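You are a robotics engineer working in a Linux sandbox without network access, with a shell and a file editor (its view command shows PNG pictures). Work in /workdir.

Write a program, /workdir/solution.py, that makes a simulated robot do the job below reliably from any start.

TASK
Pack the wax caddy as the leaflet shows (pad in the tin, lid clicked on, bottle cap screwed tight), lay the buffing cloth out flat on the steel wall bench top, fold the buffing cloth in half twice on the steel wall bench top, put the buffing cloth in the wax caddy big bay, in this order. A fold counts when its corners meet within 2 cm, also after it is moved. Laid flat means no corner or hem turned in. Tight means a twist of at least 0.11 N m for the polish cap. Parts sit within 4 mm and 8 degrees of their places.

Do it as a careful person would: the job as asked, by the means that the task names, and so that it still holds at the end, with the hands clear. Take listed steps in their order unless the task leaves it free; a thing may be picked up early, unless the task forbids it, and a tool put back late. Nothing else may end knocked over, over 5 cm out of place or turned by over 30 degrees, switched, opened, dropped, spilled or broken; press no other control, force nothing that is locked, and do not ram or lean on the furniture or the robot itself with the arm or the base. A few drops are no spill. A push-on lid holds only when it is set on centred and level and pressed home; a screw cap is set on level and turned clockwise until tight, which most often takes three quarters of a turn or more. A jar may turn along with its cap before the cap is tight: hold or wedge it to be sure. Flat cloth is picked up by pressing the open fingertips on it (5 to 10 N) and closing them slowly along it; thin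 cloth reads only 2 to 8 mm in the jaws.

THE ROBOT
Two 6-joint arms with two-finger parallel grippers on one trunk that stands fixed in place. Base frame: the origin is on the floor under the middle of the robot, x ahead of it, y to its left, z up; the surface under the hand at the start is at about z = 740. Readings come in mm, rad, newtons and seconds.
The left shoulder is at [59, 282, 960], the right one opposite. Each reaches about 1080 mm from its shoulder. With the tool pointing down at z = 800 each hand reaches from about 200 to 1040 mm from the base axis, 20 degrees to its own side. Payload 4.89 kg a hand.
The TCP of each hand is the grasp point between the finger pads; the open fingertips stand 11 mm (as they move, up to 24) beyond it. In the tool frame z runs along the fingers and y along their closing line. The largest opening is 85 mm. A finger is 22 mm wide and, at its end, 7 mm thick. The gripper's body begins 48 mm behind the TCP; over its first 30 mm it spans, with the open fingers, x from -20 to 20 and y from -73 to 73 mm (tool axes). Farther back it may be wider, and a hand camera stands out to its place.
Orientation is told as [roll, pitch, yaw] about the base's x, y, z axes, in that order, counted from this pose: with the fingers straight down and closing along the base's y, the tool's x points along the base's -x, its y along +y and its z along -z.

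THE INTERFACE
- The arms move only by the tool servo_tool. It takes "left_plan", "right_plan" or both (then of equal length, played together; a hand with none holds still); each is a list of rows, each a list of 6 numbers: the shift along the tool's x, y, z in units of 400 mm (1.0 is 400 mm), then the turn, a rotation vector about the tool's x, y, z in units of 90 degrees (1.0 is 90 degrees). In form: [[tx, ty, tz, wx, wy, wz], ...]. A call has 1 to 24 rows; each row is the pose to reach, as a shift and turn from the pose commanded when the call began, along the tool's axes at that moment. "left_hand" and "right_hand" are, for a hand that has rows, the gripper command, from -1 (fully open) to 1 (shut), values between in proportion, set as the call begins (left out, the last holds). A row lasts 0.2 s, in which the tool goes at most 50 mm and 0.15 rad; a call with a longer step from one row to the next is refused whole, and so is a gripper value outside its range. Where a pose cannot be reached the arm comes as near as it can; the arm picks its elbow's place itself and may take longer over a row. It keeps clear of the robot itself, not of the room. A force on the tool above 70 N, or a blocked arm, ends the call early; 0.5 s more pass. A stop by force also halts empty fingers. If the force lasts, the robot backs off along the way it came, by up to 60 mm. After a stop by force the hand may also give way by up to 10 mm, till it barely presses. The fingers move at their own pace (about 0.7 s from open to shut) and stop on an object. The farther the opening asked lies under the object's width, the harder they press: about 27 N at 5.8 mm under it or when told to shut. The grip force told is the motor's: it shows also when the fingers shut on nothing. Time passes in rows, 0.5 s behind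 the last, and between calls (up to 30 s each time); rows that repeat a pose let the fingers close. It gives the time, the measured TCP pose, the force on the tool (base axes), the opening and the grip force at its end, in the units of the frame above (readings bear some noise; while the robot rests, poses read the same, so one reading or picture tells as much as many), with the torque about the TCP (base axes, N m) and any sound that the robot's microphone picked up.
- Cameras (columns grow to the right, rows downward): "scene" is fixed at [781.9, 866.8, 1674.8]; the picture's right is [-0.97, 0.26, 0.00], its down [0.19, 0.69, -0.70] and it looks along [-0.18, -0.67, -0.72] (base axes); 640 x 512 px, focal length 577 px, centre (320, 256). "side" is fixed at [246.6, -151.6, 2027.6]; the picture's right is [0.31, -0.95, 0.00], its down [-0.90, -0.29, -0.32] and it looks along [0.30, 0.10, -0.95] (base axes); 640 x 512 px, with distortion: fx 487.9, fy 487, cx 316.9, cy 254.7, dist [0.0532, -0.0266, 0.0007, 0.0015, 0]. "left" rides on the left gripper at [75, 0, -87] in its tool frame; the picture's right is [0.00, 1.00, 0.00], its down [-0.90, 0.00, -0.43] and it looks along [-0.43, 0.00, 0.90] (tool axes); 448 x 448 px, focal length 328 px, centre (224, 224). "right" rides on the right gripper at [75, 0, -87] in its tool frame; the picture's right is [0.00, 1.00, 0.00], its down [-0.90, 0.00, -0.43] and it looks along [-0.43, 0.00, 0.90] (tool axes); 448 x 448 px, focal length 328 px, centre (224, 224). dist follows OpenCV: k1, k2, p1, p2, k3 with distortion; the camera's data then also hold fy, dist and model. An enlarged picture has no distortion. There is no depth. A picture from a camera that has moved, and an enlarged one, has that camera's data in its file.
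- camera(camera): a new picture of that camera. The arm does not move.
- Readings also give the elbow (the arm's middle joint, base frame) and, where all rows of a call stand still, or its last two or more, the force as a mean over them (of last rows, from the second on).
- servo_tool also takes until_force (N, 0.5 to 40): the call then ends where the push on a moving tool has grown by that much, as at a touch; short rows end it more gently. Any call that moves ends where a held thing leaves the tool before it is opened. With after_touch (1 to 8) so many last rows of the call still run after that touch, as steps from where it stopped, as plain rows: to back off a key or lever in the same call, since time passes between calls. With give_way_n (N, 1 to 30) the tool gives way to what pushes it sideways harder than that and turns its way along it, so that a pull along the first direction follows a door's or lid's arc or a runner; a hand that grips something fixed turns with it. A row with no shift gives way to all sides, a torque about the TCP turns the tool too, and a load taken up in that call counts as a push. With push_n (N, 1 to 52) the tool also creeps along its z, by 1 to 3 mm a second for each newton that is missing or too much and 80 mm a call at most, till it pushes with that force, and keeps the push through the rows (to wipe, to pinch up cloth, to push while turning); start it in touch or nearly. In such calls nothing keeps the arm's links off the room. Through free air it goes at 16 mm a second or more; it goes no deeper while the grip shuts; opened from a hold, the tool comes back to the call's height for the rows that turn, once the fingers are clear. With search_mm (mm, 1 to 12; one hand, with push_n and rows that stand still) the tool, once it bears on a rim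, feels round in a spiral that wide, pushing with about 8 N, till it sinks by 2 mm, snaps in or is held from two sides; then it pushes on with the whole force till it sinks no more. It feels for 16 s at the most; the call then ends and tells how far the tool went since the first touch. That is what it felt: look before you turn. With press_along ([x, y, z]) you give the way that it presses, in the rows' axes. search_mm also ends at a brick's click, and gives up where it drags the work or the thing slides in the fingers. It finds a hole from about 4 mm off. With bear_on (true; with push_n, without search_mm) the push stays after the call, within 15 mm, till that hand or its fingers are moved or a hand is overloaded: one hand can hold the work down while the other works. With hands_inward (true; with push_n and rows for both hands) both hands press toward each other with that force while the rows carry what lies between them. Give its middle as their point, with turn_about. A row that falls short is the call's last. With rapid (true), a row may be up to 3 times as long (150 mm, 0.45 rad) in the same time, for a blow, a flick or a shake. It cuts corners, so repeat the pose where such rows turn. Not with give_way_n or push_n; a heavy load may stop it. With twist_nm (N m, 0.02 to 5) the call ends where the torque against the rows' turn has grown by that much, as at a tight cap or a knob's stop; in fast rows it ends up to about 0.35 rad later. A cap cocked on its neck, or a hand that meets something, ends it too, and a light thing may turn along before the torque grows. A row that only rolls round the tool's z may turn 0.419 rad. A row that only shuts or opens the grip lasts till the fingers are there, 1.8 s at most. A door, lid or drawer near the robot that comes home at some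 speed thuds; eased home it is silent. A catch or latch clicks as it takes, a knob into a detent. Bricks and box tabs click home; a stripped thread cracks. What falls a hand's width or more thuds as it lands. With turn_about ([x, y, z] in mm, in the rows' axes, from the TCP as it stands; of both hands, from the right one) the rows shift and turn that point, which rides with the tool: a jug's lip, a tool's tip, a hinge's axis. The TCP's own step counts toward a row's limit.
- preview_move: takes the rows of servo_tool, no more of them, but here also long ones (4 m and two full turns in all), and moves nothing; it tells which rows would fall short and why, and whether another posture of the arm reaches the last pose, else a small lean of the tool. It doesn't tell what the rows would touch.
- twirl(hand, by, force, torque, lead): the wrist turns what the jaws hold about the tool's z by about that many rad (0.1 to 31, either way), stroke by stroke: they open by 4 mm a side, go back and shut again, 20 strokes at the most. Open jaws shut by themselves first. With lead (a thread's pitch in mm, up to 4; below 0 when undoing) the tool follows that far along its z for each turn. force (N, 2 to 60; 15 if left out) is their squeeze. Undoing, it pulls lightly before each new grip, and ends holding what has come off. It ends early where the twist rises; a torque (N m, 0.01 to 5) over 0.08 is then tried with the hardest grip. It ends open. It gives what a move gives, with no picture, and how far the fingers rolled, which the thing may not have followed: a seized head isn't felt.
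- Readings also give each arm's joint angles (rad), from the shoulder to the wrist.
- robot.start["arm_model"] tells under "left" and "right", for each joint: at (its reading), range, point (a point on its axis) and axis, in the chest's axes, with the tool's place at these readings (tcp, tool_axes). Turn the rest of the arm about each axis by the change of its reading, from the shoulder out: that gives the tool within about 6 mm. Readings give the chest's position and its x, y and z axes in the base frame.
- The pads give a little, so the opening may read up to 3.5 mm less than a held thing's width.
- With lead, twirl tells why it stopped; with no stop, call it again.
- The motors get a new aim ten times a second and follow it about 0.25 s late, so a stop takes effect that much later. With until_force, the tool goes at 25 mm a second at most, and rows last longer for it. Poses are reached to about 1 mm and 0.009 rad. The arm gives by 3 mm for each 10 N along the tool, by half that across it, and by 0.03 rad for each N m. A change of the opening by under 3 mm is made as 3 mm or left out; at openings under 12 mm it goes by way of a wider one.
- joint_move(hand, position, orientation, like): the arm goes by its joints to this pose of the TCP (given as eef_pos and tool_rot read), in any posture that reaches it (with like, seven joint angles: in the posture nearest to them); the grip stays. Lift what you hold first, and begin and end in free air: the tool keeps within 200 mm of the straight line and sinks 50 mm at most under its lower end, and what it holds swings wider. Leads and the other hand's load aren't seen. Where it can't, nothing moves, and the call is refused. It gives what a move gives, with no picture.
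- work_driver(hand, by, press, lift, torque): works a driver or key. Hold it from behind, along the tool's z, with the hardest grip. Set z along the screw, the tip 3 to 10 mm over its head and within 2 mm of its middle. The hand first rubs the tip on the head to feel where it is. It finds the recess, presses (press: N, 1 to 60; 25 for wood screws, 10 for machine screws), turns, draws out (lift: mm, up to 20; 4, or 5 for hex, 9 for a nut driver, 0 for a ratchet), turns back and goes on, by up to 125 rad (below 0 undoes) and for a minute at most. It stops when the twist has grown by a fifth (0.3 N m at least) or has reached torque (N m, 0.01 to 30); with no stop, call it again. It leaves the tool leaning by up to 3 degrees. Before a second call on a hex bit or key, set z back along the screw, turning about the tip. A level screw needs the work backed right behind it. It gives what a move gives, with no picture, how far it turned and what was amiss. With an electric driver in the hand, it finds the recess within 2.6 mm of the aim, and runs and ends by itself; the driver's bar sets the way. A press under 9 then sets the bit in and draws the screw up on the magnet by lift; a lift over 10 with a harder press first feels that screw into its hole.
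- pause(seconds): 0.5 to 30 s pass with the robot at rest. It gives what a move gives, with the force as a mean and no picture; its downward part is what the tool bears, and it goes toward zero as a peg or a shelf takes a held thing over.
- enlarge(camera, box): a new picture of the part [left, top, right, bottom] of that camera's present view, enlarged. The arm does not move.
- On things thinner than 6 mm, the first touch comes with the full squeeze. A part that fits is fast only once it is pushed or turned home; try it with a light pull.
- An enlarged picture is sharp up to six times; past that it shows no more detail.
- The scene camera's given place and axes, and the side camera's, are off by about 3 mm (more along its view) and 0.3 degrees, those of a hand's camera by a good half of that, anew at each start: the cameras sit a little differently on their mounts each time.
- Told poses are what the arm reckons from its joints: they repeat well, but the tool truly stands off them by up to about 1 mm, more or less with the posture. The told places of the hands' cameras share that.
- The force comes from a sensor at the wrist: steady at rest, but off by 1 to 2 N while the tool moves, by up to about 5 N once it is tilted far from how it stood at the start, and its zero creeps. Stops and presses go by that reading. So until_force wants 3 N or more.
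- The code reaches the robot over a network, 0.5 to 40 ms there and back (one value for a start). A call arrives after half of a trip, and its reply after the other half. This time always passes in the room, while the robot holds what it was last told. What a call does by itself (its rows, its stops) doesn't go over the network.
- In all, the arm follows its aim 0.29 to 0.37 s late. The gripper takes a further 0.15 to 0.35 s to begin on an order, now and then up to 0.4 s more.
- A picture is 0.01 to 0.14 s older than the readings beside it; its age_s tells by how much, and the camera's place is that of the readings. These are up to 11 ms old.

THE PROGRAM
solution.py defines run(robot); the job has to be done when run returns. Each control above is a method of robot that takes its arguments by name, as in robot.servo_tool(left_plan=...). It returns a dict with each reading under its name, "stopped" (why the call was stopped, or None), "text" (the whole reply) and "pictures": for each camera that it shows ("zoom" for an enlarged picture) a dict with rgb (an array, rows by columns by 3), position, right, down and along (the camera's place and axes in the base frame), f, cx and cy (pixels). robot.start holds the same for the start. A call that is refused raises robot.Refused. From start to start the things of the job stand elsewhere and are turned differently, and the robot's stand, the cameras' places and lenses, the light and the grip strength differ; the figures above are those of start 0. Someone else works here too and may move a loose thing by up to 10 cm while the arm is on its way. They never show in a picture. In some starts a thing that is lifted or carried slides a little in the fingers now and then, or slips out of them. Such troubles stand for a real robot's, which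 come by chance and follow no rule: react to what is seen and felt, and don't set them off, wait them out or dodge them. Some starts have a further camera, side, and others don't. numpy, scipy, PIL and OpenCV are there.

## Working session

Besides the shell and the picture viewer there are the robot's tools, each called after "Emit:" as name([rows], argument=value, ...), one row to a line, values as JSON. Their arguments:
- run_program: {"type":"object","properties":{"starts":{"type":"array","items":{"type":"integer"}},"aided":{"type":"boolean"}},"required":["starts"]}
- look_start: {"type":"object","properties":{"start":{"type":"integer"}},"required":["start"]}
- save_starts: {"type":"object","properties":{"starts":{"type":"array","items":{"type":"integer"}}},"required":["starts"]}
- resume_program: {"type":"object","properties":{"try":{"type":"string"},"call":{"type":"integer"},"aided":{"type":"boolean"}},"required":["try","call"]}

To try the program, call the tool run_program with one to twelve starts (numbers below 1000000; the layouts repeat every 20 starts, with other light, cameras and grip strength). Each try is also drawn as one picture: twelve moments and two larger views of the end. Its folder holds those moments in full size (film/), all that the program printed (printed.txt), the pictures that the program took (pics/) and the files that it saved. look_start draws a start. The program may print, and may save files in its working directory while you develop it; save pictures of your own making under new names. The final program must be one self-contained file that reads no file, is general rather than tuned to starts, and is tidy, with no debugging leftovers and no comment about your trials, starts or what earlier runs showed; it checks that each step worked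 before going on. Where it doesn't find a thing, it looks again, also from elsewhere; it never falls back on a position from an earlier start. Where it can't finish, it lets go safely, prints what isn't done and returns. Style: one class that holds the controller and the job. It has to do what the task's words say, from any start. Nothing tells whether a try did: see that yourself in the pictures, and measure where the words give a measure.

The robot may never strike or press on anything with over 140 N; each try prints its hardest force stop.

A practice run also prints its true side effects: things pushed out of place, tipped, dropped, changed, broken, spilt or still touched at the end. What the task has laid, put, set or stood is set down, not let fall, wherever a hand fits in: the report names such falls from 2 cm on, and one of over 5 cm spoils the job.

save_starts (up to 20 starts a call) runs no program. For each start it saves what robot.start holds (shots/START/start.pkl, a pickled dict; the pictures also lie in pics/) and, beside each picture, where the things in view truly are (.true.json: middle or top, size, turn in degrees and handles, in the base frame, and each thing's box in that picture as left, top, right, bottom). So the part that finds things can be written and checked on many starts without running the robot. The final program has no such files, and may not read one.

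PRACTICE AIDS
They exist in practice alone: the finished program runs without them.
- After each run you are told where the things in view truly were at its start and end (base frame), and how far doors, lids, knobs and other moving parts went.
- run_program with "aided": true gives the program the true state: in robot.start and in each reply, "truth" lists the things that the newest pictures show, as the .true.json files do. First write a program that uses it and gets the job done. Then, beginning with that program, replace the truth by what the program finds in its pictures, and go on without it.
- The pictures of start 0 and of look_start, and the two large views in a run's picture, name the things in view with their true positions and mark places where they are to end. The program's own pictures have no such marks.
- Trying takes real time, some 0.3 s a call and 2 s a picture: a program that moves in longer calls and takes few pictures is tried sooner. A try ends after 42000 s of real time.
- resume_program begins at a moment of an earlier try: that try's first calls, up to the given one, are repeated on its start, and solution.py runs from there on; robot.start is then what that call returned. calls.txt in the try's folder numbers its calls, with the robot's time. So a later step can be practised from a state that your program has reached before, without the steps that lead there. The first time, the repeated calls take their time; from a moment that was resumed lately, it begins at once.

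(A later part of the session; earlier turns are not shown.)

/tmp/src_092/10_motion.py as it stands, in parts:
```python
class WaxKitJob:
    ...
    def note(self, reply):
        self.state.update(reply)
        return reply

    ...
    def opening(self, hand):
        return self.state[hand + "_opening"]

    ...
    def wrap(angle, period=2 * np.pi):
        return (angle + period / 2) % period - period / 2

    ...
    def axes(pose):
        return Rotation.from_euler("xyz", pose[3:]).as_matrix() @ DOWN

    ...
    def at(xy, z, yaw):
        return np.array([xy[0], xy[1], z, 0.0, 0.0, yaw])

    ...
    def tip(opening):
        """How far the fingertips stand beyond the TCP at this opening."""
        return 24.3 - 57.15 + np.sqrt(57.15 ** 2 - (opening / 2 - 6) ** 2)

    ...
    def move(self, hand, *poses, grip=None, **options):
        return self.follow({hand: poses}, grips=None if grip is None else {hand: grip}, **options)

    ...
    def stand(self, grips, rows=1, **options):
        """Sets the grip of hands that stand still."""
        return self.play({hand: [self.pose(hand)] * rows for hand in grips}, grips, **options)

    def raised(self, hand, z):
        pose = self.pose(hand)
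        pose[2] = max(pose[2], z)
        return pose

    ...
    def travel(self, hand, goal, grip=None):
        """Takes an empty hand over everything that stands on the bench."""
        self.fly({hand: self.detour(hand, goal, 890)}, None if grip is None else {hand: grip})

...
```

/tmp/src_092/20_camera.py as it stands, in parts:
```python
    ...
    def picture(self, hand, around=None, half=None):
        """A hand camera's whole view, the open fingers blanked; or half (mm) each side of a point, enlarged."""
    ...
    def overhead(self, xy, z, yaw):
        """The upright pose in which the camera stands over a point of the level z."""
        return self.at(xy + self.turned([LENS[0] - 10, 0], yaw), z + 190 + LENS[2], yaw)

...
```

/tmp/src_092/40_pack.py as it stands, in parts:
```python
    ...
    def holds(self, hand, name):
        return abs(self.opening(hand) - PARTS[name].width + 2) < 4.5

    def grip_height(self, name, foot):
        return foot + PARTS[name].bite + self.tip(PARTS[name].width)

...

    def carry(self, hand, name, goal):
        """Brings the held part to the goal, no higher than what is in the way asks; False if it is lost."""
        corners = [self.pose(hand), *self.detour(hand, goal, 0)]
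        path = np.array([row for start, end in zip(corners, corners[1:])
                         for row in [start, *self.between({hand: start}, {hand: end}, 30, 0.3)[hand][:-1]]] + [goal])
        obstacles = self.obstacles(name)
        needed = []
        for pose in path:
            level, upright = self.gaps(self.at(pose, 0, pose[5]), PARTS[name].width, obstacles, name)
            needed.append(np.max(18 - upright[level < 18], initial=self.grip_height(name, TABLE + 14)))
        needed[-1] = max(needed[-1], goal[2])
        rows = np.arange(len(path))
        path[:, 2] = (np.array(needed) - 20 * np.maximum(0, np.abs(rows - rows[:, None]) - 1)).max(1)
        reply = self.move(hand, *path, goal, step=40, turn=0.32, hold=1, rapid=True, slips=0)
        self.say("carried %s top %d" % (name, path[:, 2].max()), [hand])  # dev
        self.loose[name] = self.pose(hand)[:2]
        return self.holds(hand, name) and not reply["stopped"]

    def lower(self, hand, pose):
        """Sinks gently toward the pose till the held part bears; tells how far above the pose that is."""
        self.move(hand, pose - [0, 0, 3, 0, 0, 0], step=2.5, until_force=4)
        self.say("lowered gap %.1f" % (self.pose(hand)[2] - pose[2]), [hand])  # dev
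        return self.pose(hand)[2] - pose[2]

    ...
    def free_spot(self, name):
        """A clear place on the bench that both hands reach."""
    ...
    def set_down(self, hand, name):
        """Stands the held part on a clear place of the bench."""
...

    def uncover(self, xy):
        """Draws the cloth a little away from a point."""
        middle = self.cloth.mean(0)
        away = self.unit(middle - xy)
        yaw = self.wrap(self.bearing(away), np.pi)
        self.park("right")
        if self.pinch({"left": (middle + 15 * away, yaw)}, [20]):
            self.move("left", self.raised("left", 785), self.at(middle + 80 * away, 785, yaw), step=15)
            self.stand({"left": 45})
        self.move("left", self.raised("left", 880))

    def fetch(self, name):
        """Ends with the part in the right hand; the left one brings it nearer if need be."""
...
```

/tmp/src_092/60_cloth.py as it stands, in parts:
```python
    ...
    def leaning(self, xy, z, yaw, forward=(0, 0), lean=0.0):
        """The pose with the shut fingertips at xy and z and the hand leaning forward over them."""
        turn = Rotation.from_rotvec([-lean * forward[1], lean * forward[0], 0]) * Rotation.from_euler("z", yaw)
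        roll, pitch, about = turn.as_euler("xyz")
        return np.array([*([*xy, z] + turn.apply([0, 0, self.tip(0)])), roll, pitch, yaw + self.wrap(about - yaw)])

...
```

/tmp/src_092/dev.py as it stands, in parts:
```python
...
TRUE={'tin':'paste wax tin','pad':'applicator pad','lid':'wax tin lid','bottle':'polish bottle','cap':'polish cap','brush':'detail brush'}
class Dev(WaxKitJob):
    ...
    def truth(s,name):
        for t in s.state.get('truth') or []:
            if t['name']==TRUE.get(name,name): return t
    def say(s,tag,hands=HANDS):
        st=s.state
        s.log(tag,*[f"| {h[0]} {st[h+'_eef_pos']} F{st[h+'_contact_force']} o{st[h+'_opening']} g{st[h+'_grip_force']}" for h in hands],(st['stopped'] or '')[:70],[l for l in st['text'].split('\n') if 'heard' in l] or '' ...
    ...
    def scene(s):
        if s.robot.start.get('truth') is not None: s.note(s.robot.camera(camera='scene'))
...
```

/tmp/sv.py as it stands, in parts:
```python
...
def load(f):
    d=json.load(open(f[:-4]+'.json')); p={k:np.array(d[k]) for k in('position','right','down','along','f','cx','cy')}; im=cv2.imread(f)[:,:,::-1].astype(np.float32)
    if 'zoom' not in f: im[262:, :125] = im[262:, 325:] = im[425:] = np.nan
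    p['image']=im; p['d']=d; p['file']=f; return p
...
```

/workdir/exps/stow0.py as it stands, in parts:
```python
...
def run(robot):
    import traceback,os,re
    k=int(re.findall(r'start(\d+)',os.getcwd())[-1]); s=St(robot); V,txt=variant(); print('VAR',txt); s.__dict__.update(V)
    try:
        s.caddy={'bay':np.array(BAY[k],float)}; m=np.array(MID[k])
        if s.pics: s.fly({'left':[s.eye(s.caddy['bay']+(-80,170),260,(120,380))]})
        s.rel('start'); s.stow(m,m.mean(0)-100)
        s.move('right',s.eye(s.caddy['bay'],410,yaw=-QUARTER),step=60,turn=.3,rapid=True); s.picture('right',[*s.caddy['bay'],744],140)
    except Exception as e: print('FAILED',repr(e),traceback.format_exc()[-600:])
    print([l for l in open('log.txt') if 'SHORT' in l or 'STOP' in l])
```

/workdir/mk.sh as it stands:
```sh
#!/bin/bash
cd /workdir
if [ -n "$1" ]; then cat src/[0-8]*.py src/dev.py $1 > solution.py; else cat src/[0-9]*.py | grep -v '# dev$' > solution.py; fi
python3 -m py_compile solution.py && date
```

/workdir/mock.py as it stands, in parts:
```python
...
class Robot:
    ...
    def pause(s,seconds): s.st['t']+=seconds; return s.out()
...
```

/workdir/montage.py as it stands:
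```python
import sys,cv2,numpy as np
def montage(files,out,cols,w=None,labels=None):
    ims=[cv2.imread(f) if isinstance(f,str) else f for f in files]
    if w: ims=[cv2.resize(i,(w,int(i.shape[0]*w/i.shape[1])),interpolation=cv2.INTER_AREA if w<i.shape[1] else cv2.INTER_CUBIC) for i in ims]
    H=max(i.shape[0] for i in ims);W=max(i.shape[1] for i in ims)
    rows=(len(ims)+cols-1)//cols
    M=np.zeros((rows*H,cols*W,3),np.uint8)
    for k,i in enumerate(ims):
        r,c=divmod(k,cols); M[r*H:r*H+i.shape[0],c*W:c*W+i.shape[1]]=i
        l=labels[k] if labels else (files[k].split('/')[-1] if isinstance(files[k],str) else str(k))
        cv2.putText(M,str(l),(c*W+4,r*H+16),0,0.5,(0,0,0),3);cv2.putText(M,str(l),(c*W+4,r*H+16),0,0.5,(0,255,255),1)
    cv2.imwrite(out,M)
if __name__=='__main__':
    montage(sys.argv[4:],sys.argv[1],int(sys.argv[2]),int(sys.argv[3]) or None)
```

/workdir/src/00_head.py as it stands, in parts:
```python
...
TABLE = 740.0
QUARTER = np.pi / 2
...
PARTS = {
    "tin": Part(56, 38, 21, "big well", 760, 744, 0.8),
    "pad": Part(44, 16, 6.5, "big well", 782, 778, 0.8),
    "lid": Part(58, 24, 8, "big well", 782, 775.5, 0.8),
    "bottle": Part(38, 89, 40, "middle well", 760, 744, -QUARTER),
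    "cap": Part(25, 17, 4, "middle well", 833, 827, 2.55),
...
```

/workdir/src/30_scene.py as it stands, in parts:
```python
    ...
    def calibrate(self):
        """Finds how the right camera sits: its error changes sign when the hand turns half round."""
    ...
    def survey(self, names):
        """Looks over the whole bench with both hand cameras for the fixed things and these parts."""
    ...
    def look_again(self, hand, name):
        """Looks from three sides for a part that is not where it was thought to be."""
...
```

```bash
cd /workdir && cat mock2.py; diff mock2.py mock4.py; cd runs/092_start211/pics; ls *.png | sed -n 18,36p | tr '\n' ' '; F=$(ls 0[56]*_right.png | head -6); python3 /workdir/montage.py /workdir/m1.png 3 448 $F
```

```text
"""smoke test: mock robot, vision of parts by truth, cloth pictures replayed from run 014"""
import sys,inspect,random
src=open('/workdir/mock.py').read().split("os.makedirs")[0]; exec(src)
sys.path.insert(0,'/workdir'); from off import load,TRUE
os.makedirs('/tmp/mock',exist_ok=True); os.chdir('/tmp/mock'); os.system('rm -f *')
ns=runpy.run_path('/workdir/solution.py'); J=ns['WaxKitJob']; g=J.pose.__globals__
r=Robot(0); T={t['name']:t for t in r.st['truth']}
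SEQ=sys.argv[1].split(',') if len(sys.argv)>1 else ['0/a0','0/b','0/c0','0/d0','1/c1','1/c2','1/d2']; GS=['1/d2','1/f1','1/f2','1/f3']; st={'v':-1,'i':0,'g':-1}
def picture(s,hand,around=None,half=None):
    fn=[f.function for f in inspect.stack()[1:4]]
    if 'spot_cloth' in fn: st['v']+=1; st['i']=0
    if 'spot_cloth' in fn or 'view_cloth' in fn:
        st['i']+=1; return load('/workdir/runs/014_start%s_%d'%(SEQ[min(st['v'],len(SEQ)-1)],st['i']-1))
    if 'gauge' in fn: st['g']+=1; return load('/workdir/runs/014_start%s_0'%GS[min(3,st['g']//2)])
    return load('/workdir/runs/014_start0/a0_0')
J.picture=picture
def survey(s,names):
    c=np.array(T['wax caddy']['centre'][:2]); s.caddy={k:c+v for k,v in g['CADDY'].items()}
    L=T['leaflet']; s.leaflet=np.array(L['centre'][:2])+s.turned([[-96.5,-210],[-96.5,210]],np.radians(L['yaw']+90))
    C=np.array(T['buffing cloth']['corners'])[:,:2]; s.cloth=np.vstack([np.linspace(C[i],C[(i+1)%4],150) for i in range(4)])
    for n in names: s.loose[n]=np.array(T[TRUE[n]]['centre'][:2])
J.survey=survey
def fit(s,pic,name,xy,z): s.last=1; return np.array([*xy,10.])
J.fit_circle=fit
J.find_part=lambda s,v,n,lo,hi:np.array(T[TRUE[n]]['centre'][:2])
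GG={'n':0}
def gauge(s,hand,around,half):
    n=GG['n']; GG['n']+=1
    sz=np.array([(297,297),(152,152),(152,152)][min(n,2)],float); c=np.array(s.work if n<2 else s.caddy['bay'])+(3,2)
    if n==0: c=c+(30,20)
    s.fly({hand: s.detour(hand, s.eye(c, 400, yaw=-np.pi/2), 900)})
    C=c+np.array([[1,1],[-1,1],[-1,-1],[1,-1]])*sz/2; s.cloth=np.vstack([np.linspace(C[i],C[(i+1)%4],150) for i in range(4)])
    return (C+np.roll(C,-1,0))/2,sz
J.gauge=gauge
J.outermost=lambda s,p,a,w:np.array(a,float)
_sp=J.spot_cloth
J.spot_cloth=lambda s,h,a,half: _sp(s,h,a,half) if h=='left' else (None,a)
_so=r.servo_tool
def servo(**k):
    if k.get('until_force')==3: k={a:([[v*.1 for v in row] for row in b] if a.endswith('plan') else b) for a,b in k.items()}
    o=_so(**k)
    if k.get('push_n')==48: o['right_wrist_torque']=[0,0,.2]; 
    if k.get('push_n')==30: o['text']='heard: snap'
    return o
r.servo_tool=servo
ns['run'](r); print('mock ok',r.n,'calls',round(r.st['t']),'s')
29,30c29,30
<     sz=np.array([(297,297),(152,152),(152,152)][min(n,2)],float); c=np.array(s.work if n<2 else s.caddy['bay'])+(3,2)
<     if n==0: c=c+(30,20)
---
>     sz=np.array([(297,297),(165,152),(297,297),(152,152),(152,152)][min(n,4)],float); c=np.array(s.work if n<4 else s.caddy['bay'])+(3,2)
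>     if n in (0,2): c=c+(30,20)
030_zoom.png 035_zoom.png 037_zoom.png 045_right.png 047_right.png 049_right.png 053_zoom.png 055_zoom.png 063_right.png 065_right.png 067_right.png 071_left.png 072_right.png 074_left.png 075_right.png 077_left.png 078_right.png 080_left.png 081_right.png 
```

View /workdir/m1.png

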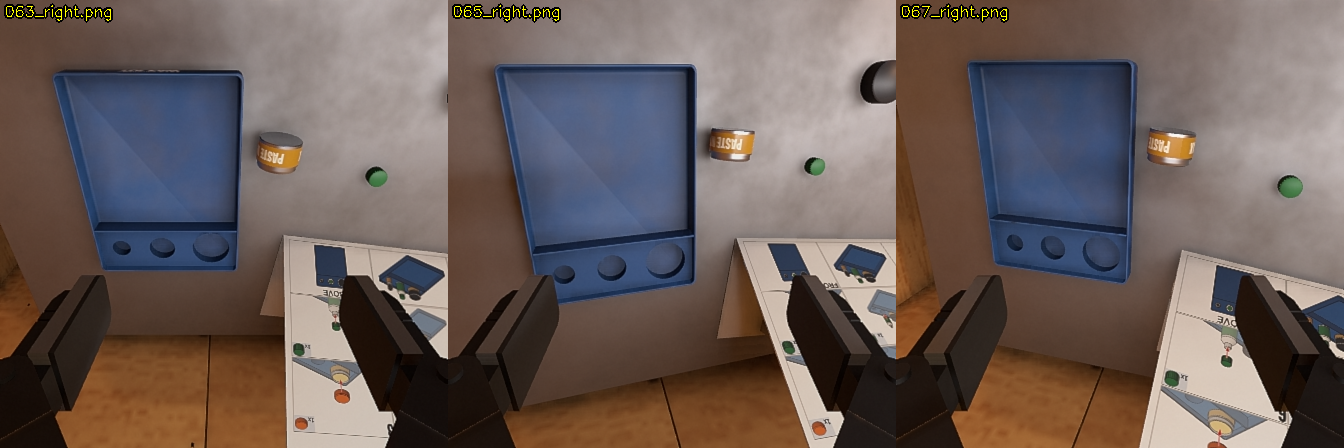

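```bash
cd /workdir && sed -i "s|return (C+np.roll(C,-1,0))/2,sz|return g['Square']((C+np.roll(C,-1,0))/2,sz,ST[min(n,len(ST)-1)])|; s|^GG={'n':0}|GG={'n':0}; ST=[0]|" mock2.py mock4.py && python3 - <<'EOF'
s=open('/workdir/mock2.py').read()
s=s.replace("ST=[0]","ST=[0,10,22,0,10,10]").replace("[(297,297),(152,152),(152,152)][min(n,2)]","[(297,297),(152,152),(152,152)][n%3]").replace("s.work if n<2 else","s.work if n%3<2 else").replace("if n==0:","if n%3==0:")
open('/workdir/mock5.py','w').write(s)
EOF
for m in 2 4 5; do python3 mock$m.py | grep -v joint7 | tail -7; done; python3 - <<'EOF'
import json,glob
f=sorted(glob.glob('/workdir/shots/*/pics/*scene*.true.json')+glob.glob('/workdir/shots/*/*scene*.true.json'))[0]
d=json.load(open(f)); d=d if isinstance(d,list) else d.get('things',d)
for t in d: print({k:v for k,v in t.items() if k not in('corners','own_corners','box')})
EOF
```

```text
The cloth was laid down from two holds 211 mm apart.
The cloth lies 92% open.
The cloth lies 98% open.
On the bench, the folded cloth measures 152 by 152 mm, and its corners lie 0 mm apart.
In the bay, the folded cloth measures 152 by 152 mm, and its corners lie 0 mm apart.
The job is done.
mock ok 302 calls 498 s
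On the bench, the folded cloth measures 165 by 152 mm, and its corners lie 0 mm apart.
The folds did not come out right.
The cloth lies 98% open.
On the bench, the folded cloth measures 152 by 152 mm, and its corners lie 0 mm apart.
In the bay, the folded cloth measures 152 by 152 mm, and its corners lie 0 mm apart.
The job is done.
mock ok 348 calls 565 s
In the bay, the folded cloth measures 152 by 152 mm, and its corners lie 22 mm apart.
The folds did not come out right.
The cloth lies 98% open.
On the bench, the folded cloth measures 152 by 152 mm, and its corners lie 10 mm apart.
In the bay, the folded cloth measures 152 by 152 mm, and its corners lie 10 mm apart.
The job is done.
mock ok 366 calls 600 s
{'name': 'paste wax tin', 'centre': [597.0, 390.0, 759.0], 'size': [56.0, 56.0, 38.0], 'yaw': 129.0, 'tilt': 0, 'foot_top_z': [740.0, 778.0]}
{'name': 'polish bottle', 'centre': [530.0, 265.0, 784.0], 'size': [38.0, 38.0, 89.0], 'yaw': 117.0, 'tilt': 0, 'foot_top_z': [740.0, 829.0]}
{'name': 'detail brush', 'centre': [672.0, 163.0, 778.0], 'size': [27.0, 27.0, 76.0], 'yaw': -102.0, 'tilt': 0, 'foot_top_z': [740.0, 816.0]}
{'name': 'applicator pad', 'centre': [622.0, -25.0, 748.0], 'size': [44.0, 44.0, 16.0], 'yaw': 128.0, 'tilt': 0, 'foot_top_z': [740.0, 756.0]}
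{'name': 'wax tin lid', 'centre': [555.0, 167.0, 752.0], 'size': [58.0, 58.0, 24.0], 'yaw': 110.0, 'tilt': 0, 'foot_top_z': [740.0, 764.0]}
{'name': 'polish cap', 'centre': [729.0, 4.0, 748.0], 'size': [25.0, 25.0, 17.0], 'yaw': -41.0, 'tilt': 0, 'foot_top_z': [740.0, 757.0]}
{'name': 'buffing cloth', 'centre': [817.0, 313.0, 755.0], 'top_z': 804.0, 'lies_open': 0.3}
{'name': 'steel wall bench top', 'top': [680.0, -45.0, 740.0], 'size': [1190.0, 780.0], 'yaw': -90.0}
{'name': 'wax caddy big bay', 'top': [691.0, -380.0, 744.0], 'size': [212.0, 212.0], 'yaw': -90.0}
{'name': 'wax caddy', 'centre': [730.0, -380.0, 755.0], 'size': [222.0, 300.0, 30.0], 'yaw': -90.0, 'tilt': 0, 'foot_top_z': [740.0, 770.0]}
{'name': 'leaflet', 'centre': [936.0, -19.0, 873.0], 'size': [420.0, 193.0, 265.0], 'yaw': -93.0, 'tilt': 0, 'foot_top_z': [740.0, 1005.0]}
```

```bash
cd /workdir && python3 - <<'EOF'
def sub(p,a,b):
    s=open(p).read(); assert s.count(a)==1,(p,a,s.count(a)); open(p,'w').write(s.replace(a,b))
p='src/40_pack.py'
sub(p,'def carry(self, hand, name, goal):','def carry(self, hand, name, goal, berth=18):')
sub(p,'upright[level < 18]','upright[level < berth]')
sub(p,'''    def uncover(self, xy):''','''    def astride(self, name, xy, z, yaw, lean=0.0):
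        """The pose in which the jaws, leaning so far to the left, hold the part round this point of its axis."""
        width = PARTS[name].width
        pose = self.leaning(xy, z, yaw, (0, 1), lean)
        pose[:3] += (self.tip(0) - self.tip(width) + min(10, width / 2 - 10)) * self.axes(pose)[:, 2]
        return pose

    def shift_lying(self, hand, name, yaw, spot):
        """Takes a part that lies on its side, the hand at this yaw, and lays it down at the spot with its axis along
        y and the open jaws still round it; False if it is not held."""
        part = PARTS[name]
        grasp = self.astride(name, self.loose[name], TABLE + part.width / 2, yaw)
        self.travel(hand, grasp + [0, 0, part.width + 25, 0, 0, 0], min(85, part.width + 26))
        self.move(hand, grasp, step=5, until_force=5)
        self.stand({hand: 0})
        self.say("gripped lying " + name, [hand])  # dev
        rest = self.astride(name, spot, TABLE + part.width / 2, -QUARTER)
        held = self.holds(hand, name) and self.carry(hand, name, rest + [0, 0, 16, 0, 0, 0], 45)
        if self.holds(hand, name):
            self.lower(hand, self.at(self.pose(hand), rest[2], self.pose(hand)[5]))
        self.stand({hand: part.width + 6})
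        return held

    def tilt_up(self, name, spot, leans):
        """Stands up the part that lies between the open right jaws: they lean over toward its top end, shut, and
        swing it through a quarter turn."""
        part = PARTS[name]

        def poses(z, *span):
            return [self.astride(name, spot, TABLE + z, -QUARTER, lean) for lean in np.linspace(*span, 8)]
        self.move("right", *poses(part.width / 2, 0, leans[0]))
        self.stand({"right": 0})
        self.say("leaned", ["right"])  # dev
        if self.holds("right", name):
            self.move("right", *poses(part.height / 2 + 24, *leans), step=15)
            self.lower("right", poses(part.height / 2 - 8, *leans)[-1])
        self.stand({"right": part.width + 12})
        pose = self.pose("right")
        pose[:3] -= 55 * self.axes(pose)[:, 2]
        self.move("right", pose, self.at(pose, 900, -QUARTER), step=15)

    def uncover(self, xy):''')
EOF
cat > exps/tip0.py <<'EOF'
class Tp(Dev):
    def tell(s,tag,name):
        s.scene(); t=s.truth(name) or s.T.get(TRUE[name]); print(tag,name,t['centre'],'tilt',t['tilt'],'o',s.opening('right'),'' if s.truth(name) else 'stale',flush=True)
    def lay(s,name,sense,yaw):
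        """lays an upright part down; gives the bearing of its top end"""
        part=PARTS[name]; spot=s.caddy['bay']+(-190,70); s.fetch(name)
        rest=s.at(spot,s.grip_height(name,TABLE),-QUARTER)
        while not s.carry('right',name,rest+[0,0,16,0,0,0]): s.look_again('right',name); s.fetch(name)
        s.lower('right',rest); s.stand({'right':part.width+6})
        a,b=(-1.05,.52) if sense>0 else (.52,-1.05)
        P=lambda z,*sp:[s.astride(name,spot,TABLE+z,-QUARTER,l) for l in np.linspace(*sp,8)]
        s.move('right',*P(part.height/2+2,0,a)); s.stand({'right':0}); s.move('right',*P(part.height/2+24,a,b),step=15); s.lower('right',P(part.width/2,a,b)[-1])
        s.stand({'right':part.width+6}); s.move('right',*P(part.width/2,b,0)); s.stand({'right':0}); s.tell('laid',name)
        s.loose[name]=s.caddy['bay']+(np.random.uniform(-200,60),np.random.uniform(200,500)); xy=s.free_spot(name)
        rest=s.astride(name,xy,TABLE+part.width/2,yaw); s.carry('right',name,rest+[0,0,16,0,0,0],45); s.lower('right',rest); s.stand({'right':part.width+20}); s.move('right',s.raised('right',870),step=15); s.tell('moved',name)
        return yaw+np.pi*(sense>0)
def run(robot):
    import traceback,os,re
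    k=int(re.findall(r'start(\d+)',os.getcwd())[-1]); s=Tp(robot); np.random.seed(k)
    try:
        s.survey(PARTS); s.calibrate()
        for i,name in enumerate(['tin','bottle','brush']):
            sense=(1,-1)[(k+i)%2]; yaw=np.random.uniform(-1.5,1.5); u=s.lay(name,sense,yaw); print('LYING',name,'u',round(s.wrap(u),2),'next picture',s.n+1)
            s.look_again('right',name); s.scene(); xy=np.array(s.T[TRUE[name]]['centre'][:2]); s.loose[name]=xy
            s.travel('right',s.overhead(xy,TABLE+PARTS[name].width+40,-QUARTER+.5),85); s.note(robot.pause(seconds=.5)); s.picture('right',[*xy,TABLE+PARTS[name].width/2],85)
            spot=s.caddy['bay']+(-190,70)
            if s.shift_lying('right',name,yaw+.15,spot): s.tilt_up(name,spot,(.52,-1.05) if sense>0 else (-1.05,.52))
            s.tell('stood',name); s.look_again('right',name); s.fetch(name); s.set_down('right',name)
    except Exception as e: print('FAILED',repr(e),traceback.format_exc()[-600:])
    print([l for l in open('log.txt') if 'SHORT' in l or 'STOP' in l])
EOF
./mk.sh exps/tip0.py
```

```text
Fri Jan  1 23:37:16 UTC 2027
```

Emit:
run_program(starts=[40,51,48,47], aided=true)

```text
start 40: the program ran to its end; ended at 481 s after 450 calls; force stops 0; side effects: none; picture: runs/093_start40/film.png
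truly, at the start (base frame, mm): paste wax tin middle [597.0, 390.0, 759.0], turned 129.0 degrees; polish bottle middle [530.0, 265.0, 784.0], turned 117.0 degrees; detail brush middle [672.0, 163.0, 778.0], turned -102.0 degrees; applicator pad middle [622.0, -25.0, 748.0], turned 128.0 degrees; wax tin lid middle [555.0, 167.0, 752.0], turned 110.0 degrees; polish cap middle [729.0, 4.0, 748.0], turned -41.0 degrees; buffing cloth middle [817.0, 313.0, 755.0], its own corners [[843.0, 354.0, 741.0], [905.0, 299.0, 758.0], [734.0, 218.0, 742.0], [780.0, 389.0, 741.0]], 30% lying open; steel wall bench top top [680.0, -45.0, 740.0], turned -90.0 degrees; wax caddy big bay top [691.0, -380.0, 744.0], turned -90.0 degrees; wax caddy middle [730.0, -380.0, 755.0], turned -90.0 degrees
truly, at the end (base frame, mm): paste wax tin middle [421.0, -163.0, 759.0], turned 125.0 degrees; polish bottle middle [499.0, -244.0, 759.0], turned -172.0 degrees; detail brush middle [672.0, 163.0, 778.0], turned -102.0 degrees; applicator pad middle [622.0, -25.0, 748.0], turned 128.0 degrees; wax tin lid middle [555.0, 167.0, 752.0], turned 110.0 degrees; polish cap middle [729.0, 4.0, 748.0], turned -41.0 degrees; buffing cloth middle [910.0, 391.0, 754.0], its own corners [[947.0, 420.0, 741.0], [1001.0, 361.0, 755.0], [802.0, 311.0, 741.0], [886.0, 466.0, 741.0]], 27% lying open; steel wall bench top top [680.0, -45.0, 740.0], turned -90.0 degrees; wax caddy big bay top [691.0, -380.0, 744.0], turned -90.0 degrees; wax caddy middle [730.0, -380.0, 755.0], turned -90.0 degrees; leaflet middle [936.0, -19.0, 873.0], turned -93.0 degrees
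laid tin [500.0, -311.0, 768.0] tilt 90 o 55.2 
moved tin [497.0, 31.0, 768.0] tilt 90 o 76.0 
LYING tin u 2.86 next picture 19
stood tin [500.0, -308.0, 759.0] tilt 0 o 68.5 
laid bottle [500.0, -233.0, 759.0] tilt 90 o 0.0 
moved bottle [500.0, -233.0, 759.0] tilt 90 o 58.3 
LYING bottle u -0.64 next picture 32
stood bottle [499.0, -244.0, 759.0] tilt 90 o 44.0 
FAILED Unfinished('the bottle could not be found or picked up') Traceback (most recent call last):
  File "solution.py", line 1643, in run
    s.tell('stood',name); s.look_again('right',name); s.fetch(name); s.set_down('right',name)
                                                      ~~~~~~~^^^^^^
  File "solution.py", line 715, in fetch
    raise Unfinished(f"the {name} could not be found or picked up")
<run_path>.Unfinished: the bottle could not be found or picked up

[]

start 51: the program ran to its end; ended at 396 s after 251 calls; force stops 0; side effects: none; picture: runs/093_start51/film.png
truly, at the start (base frame, mm): paste wax tin middle [334.0, -31.0, 759.0], turned 72.0 degrees; polish bottle middle [607.0, 299.0, 784.0], turned 144.0 degrees; detail brush middle [581.0, 75.0, 778.0], turned -4.0 degrees; applicator pad middle [545.0, 183.0, 748.0], turned -79.0 degrees; wax tin lid middle [553.0, -80.0, 752.0], turned -115.0 degrees; polish cap middle [669.0, -173.0, 748.0], turned 77.0 degrees; buffing cloth middle [779.0, 193.0, 754.0], its own corners [[812.0, 232.0, 741.0], [882.0, 193.0, 748.0], [680.0, 126.0, 741.0], [755.0, 280.0, 741.0]], 30% lying open; steel wall bench top top [630.0, -145.0, 740.0], turned -90.0 degrees; wax caddy big bay top [641.0, -480.0, 744.0], turned -90.0 degrees; leaflet middle [897.0, -100.0, 873.0], turned -98.0 degrees
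truly, at the end (base frame, mm): paste wax tin middle [372.0, -191.0, 759.0], turned 80.0 degrees; polish bottle middle [402.0, -40.0, 784.0], turned 146.0 degrees; detail brush middle [492.0, 35.0, 778.0], turned -16.0 degrees; applicator pad middle [545.0, 183.0, 748.0], turned -79.0 degrees; wax tin lid middle [553.0, -80.0, 752.0], turned -115.0 degrees; polish cap middle [669.0, -173.0, 748.0], turned 77.0 degrees; buffing cloth middle [779.0, 193.0, 754.0], its own corners [[812.0, 232.0, 741.0], [882.0, 193.0, 748.0], [680.0, 126.0, 741.0], [755.0, 280.0, 741.0]], 30% lying open; steel wall bench top top [630.0, -145.0, 740.0], turned -90.0 degrees; wax caddy big bay top [641.0, -480.0, 744.0], turned -90.0 degrees; leaflet middle [897.0, -100.0, 873.0], turned -98.0 degrees
laid tin [451.0, -405.0, 768.0] tilt 90 o 55.2 
moved tin [429.0, -161.0, 767.0] tilt 90 o 75.9 
LYING tin u 0.53 next picture 17
stood tin [451.0, -409.0, 759.0] tilt 0 o 68.1 
laid bottle [450.0, -411.0, 759.0] tilt 90 o 36.0 
moved bottle [449.0, 21.0, 759.0] tilt 90 o 57.9 
LYING bottle u -2.71 next picture 35
stood bottle [450.0, -407.0, 784.0] tilt 0 o 50.1 
laid brush [451.0, -397.0, 753.0] tilt 90 o 26.7 
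moved brush [485.0, 46.0, 753.0] tilt 90 o 46.8 
LYING brush u -1.03 next picture 46
stood brush [450.0, -408.0, 778.0] tilt 0 o 39.6 
[]

start 48: the program ran to its end; ended at 366 s after 250 calls; force stops 0; side effects: none; picture: runs/093_start48/film.png
truly, at the start (base frame, mm): paste wax tin middle [434.0, 392.0, 759.0], turned -81.0 degrees; polish bottle middle [491.0, 96.0, 784.0], turned 167.0 degrees; detail brush middle [313.0, 238.0, 778.0], turned 140.0 degrees; applicator pad middle [411.0, 183.0, 748.0], turned 99.0 degrees; wax tin lid middle [619.0, 190.0, 752.0], turned -25.0 degrees; polish cap middle [449.0, 531.0, 748.0], turned 170.0 degrees; buffing cloth middle [703.0, 472.0, 756.0], its own corners [[739.0, 510.0, 741.0], [790.0, 442.0, 757.0], [601.0, 416.0, 741.0], [704.0, 565.0, 741.0]], 31% lying open; steel wall bench top top [580.0, 55.0, 740.0], turned -90.0 degrees; wax caddy big bay top [591.0, -280.0, 744.0], turned -90.0 degrees; wax caddy middle [630.0, -280.0, 755.0], turned -90.0 degrees; leaflet middle [828.0, 82.0, 873.0], turned -85.0 degrees
truly, at the end (base frame, mm): paste wax tin middle [396.0, -64.0, 759.0], turned -101.0 degrees; polish bottle middle [546.0, -50.0, 784.0], turned 168.0 degrees; detail brush middle [515.0, 85.0, 778.0], turned 147.0 degrees; applicator pad middle [411.0, 183.0, 748.0], turned 99.0 degrees; wax tin lid middle [619.0, 190.0, 752.0], turned -25.0 degrees; polish cap middle [449.0, 531.0, 748.0], turned 170.0 degrees; buffing cloth middle [703.0, 472.0, 756.0], its own corners [[739.0, 510.0, 741.0], [790.0, 442.0, 757.0], [601.0, 416.0, 741.0], [704.0, 565.0, 741.0]], 31% lying open; steel wall bench top top [580.0, 55.0, 740.0], turned -90.0 degrees; wax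 caddy big bay top [591.0, -280.0, 744.0], turned -90.0 degrees; leaflet middle [828.0, 82.0, 873.0], turned -85.0 degrees; wax caddy middle [630.0, -280.0, 755.0], turned -90.0 degrees
laid tin [400.0, -211.0, 767.0] tilt 90 o 54.9 
moved tin [605.0, -5.0, 767.0] tilt 90 o 76.0 
LYING tin u 1.69 next picture 24
stood tin [401.0, -207.0, 759.0] tilt 0 o 68.4 
laid bottle [401.0, -207.0, 759.0] tilt 90 o 36.0 
moved bottle [589.0, 12.0, 759.0] tilt 90 o 58.4 
LYING bottle u -0.6 next picture 35
stood bottle [400.0, -209.0, 784.0] tilt 0 o 50.4 
laid brush [400.0, -210.0, 753.0] tilt 90 o 26.4 
moved brush [517.0, 88.0, 753.0] tilt 90 o 46.8 
LYING brush u -2.05 next picture 46
stood brush [400.0, -208.0, 778.0] tilt 0 o 38.7 
[]

start 47: the program ran to its end; ended at 380 s after 236 calls; force stops 0; side effects: none; picture: runs/093_start47/film.png
truly, at the start (base frame, mm): paste wax tin middle [640.0, -124.0, 759.0], turned -176.0 degrees; polish bottle middle [434.0, 161.0, 784.0], turned 38.0 degrees; detail brush middle [603.0, 236.0, 778.0], turned -127.0 degrees; applicator pad middle [781.0, 42.0, 748.0], turned -166.0 degrees; wax tin lid middle [576.0, 116.0, 752.0], turned 156.0 degrees; polish cap middle [687.0, 273.0, 748.0], turned 59.0 degrees; buffing cloth middle [803.0, 330.0, 756.0], its own corners [[896.0, 383.0, 741.0], [886.0, 275.0, 755.0], [696.0, 309.0, 742.0], [802.0, 412.0, 741.0]], 31% lying open; steel wall bench top top [730.0, -95.0, 740.0], turned -90.0 degrees; wax caddy big bay top [741.0, -430.0, 744.0], turned -90.0 degrees
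truly, at the end (base frame, mm): paste wax tin middle [471.0, -125.0, 759.0], turned -168.0 degrees; polish bottle middle [576.0, -35.0, 784.0], turned 33.0 degrees; detail brush middle [471.0, 40.0, 778.0], turned -144.0 degrees; applicator pad middle [781.0, 42.0, 748.0], turned -166.0 degrees; wax tin lid middle [576.0, 116.0, 752.0], turned 156.0 degrees; polish cap middle [687.0, 273.0, 748.0], turned 59.0 degrees; buffing cloth middle [803.0, 330.0, 756.0], its own corners [[896.0, 383.0, 741.0], [886.0, 275.0, 755.0], [696.0, 309.0, 742.0], [802.0, 412.0, 741.0]], 31% lying open; steel wall bench top top [730.0, -95.0, 740.0], turned -90.0 degrees; wax caddy big bay top [741.0, -430.0, 744.0], turned -90.0 degrees; wing nut middle [660.0, 720.0, 750.0], turned -90.0 degrees
laid tin [552.0, -360.0, 767.0] tilt 90 o 54.7 
moved tin [575.0, -34.0, 767.0] tilt 90 o 76.0 
LYING tin u -1.16 next picture 17
stood tin [552.0, -362.0, 759.0] tilt 0 o 68.0 
laid bottle [551.0, -363.0, 759.0] tilt 90 o 36.4 
moved bottle [578.0, -36.0, 759.0] tilt 90 o 58.3 
LYING bottle u 2.7 next picture 28
stood bottle [551.0, -360.0, 784.0] tilt 0 o 50.8 
laid brush [551.0, -359.0, 753.0] tilt 90 o 26.6 
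moved brush [469.0, 38.0, 753.0] tilt 90 o 46.8 
LYING brush u 0.44 next picture 41
stood brush [551.0, -361.0, 778.0] tilt 0 o 38.9 
[]
```

```bash
cd /workdir; ls runs/093_start*/p*_run_*.png; python3 montage.py m1.png 4 380 runs/093_start*/p*_run_*.png
```

```text
runs/093_start40/p022_run_tin.png
runs/093_start40/p035_run_bottle.png
runs/093_start47/p020_run_tin.png
runs/093_start47/p031_run_bottle.png
runs/093_start47/p044_run_brush.png
runs/093_start48/p027_run_tin.png
runs/093_start48/p038_run_bottle.png
runs/093_start48/p049_run_brush.png
runs/093_start51/p020_run_tin.png
runs/093_start51/p038_run_bottle.png
runs/093_start51/p049_run_brush.png
```

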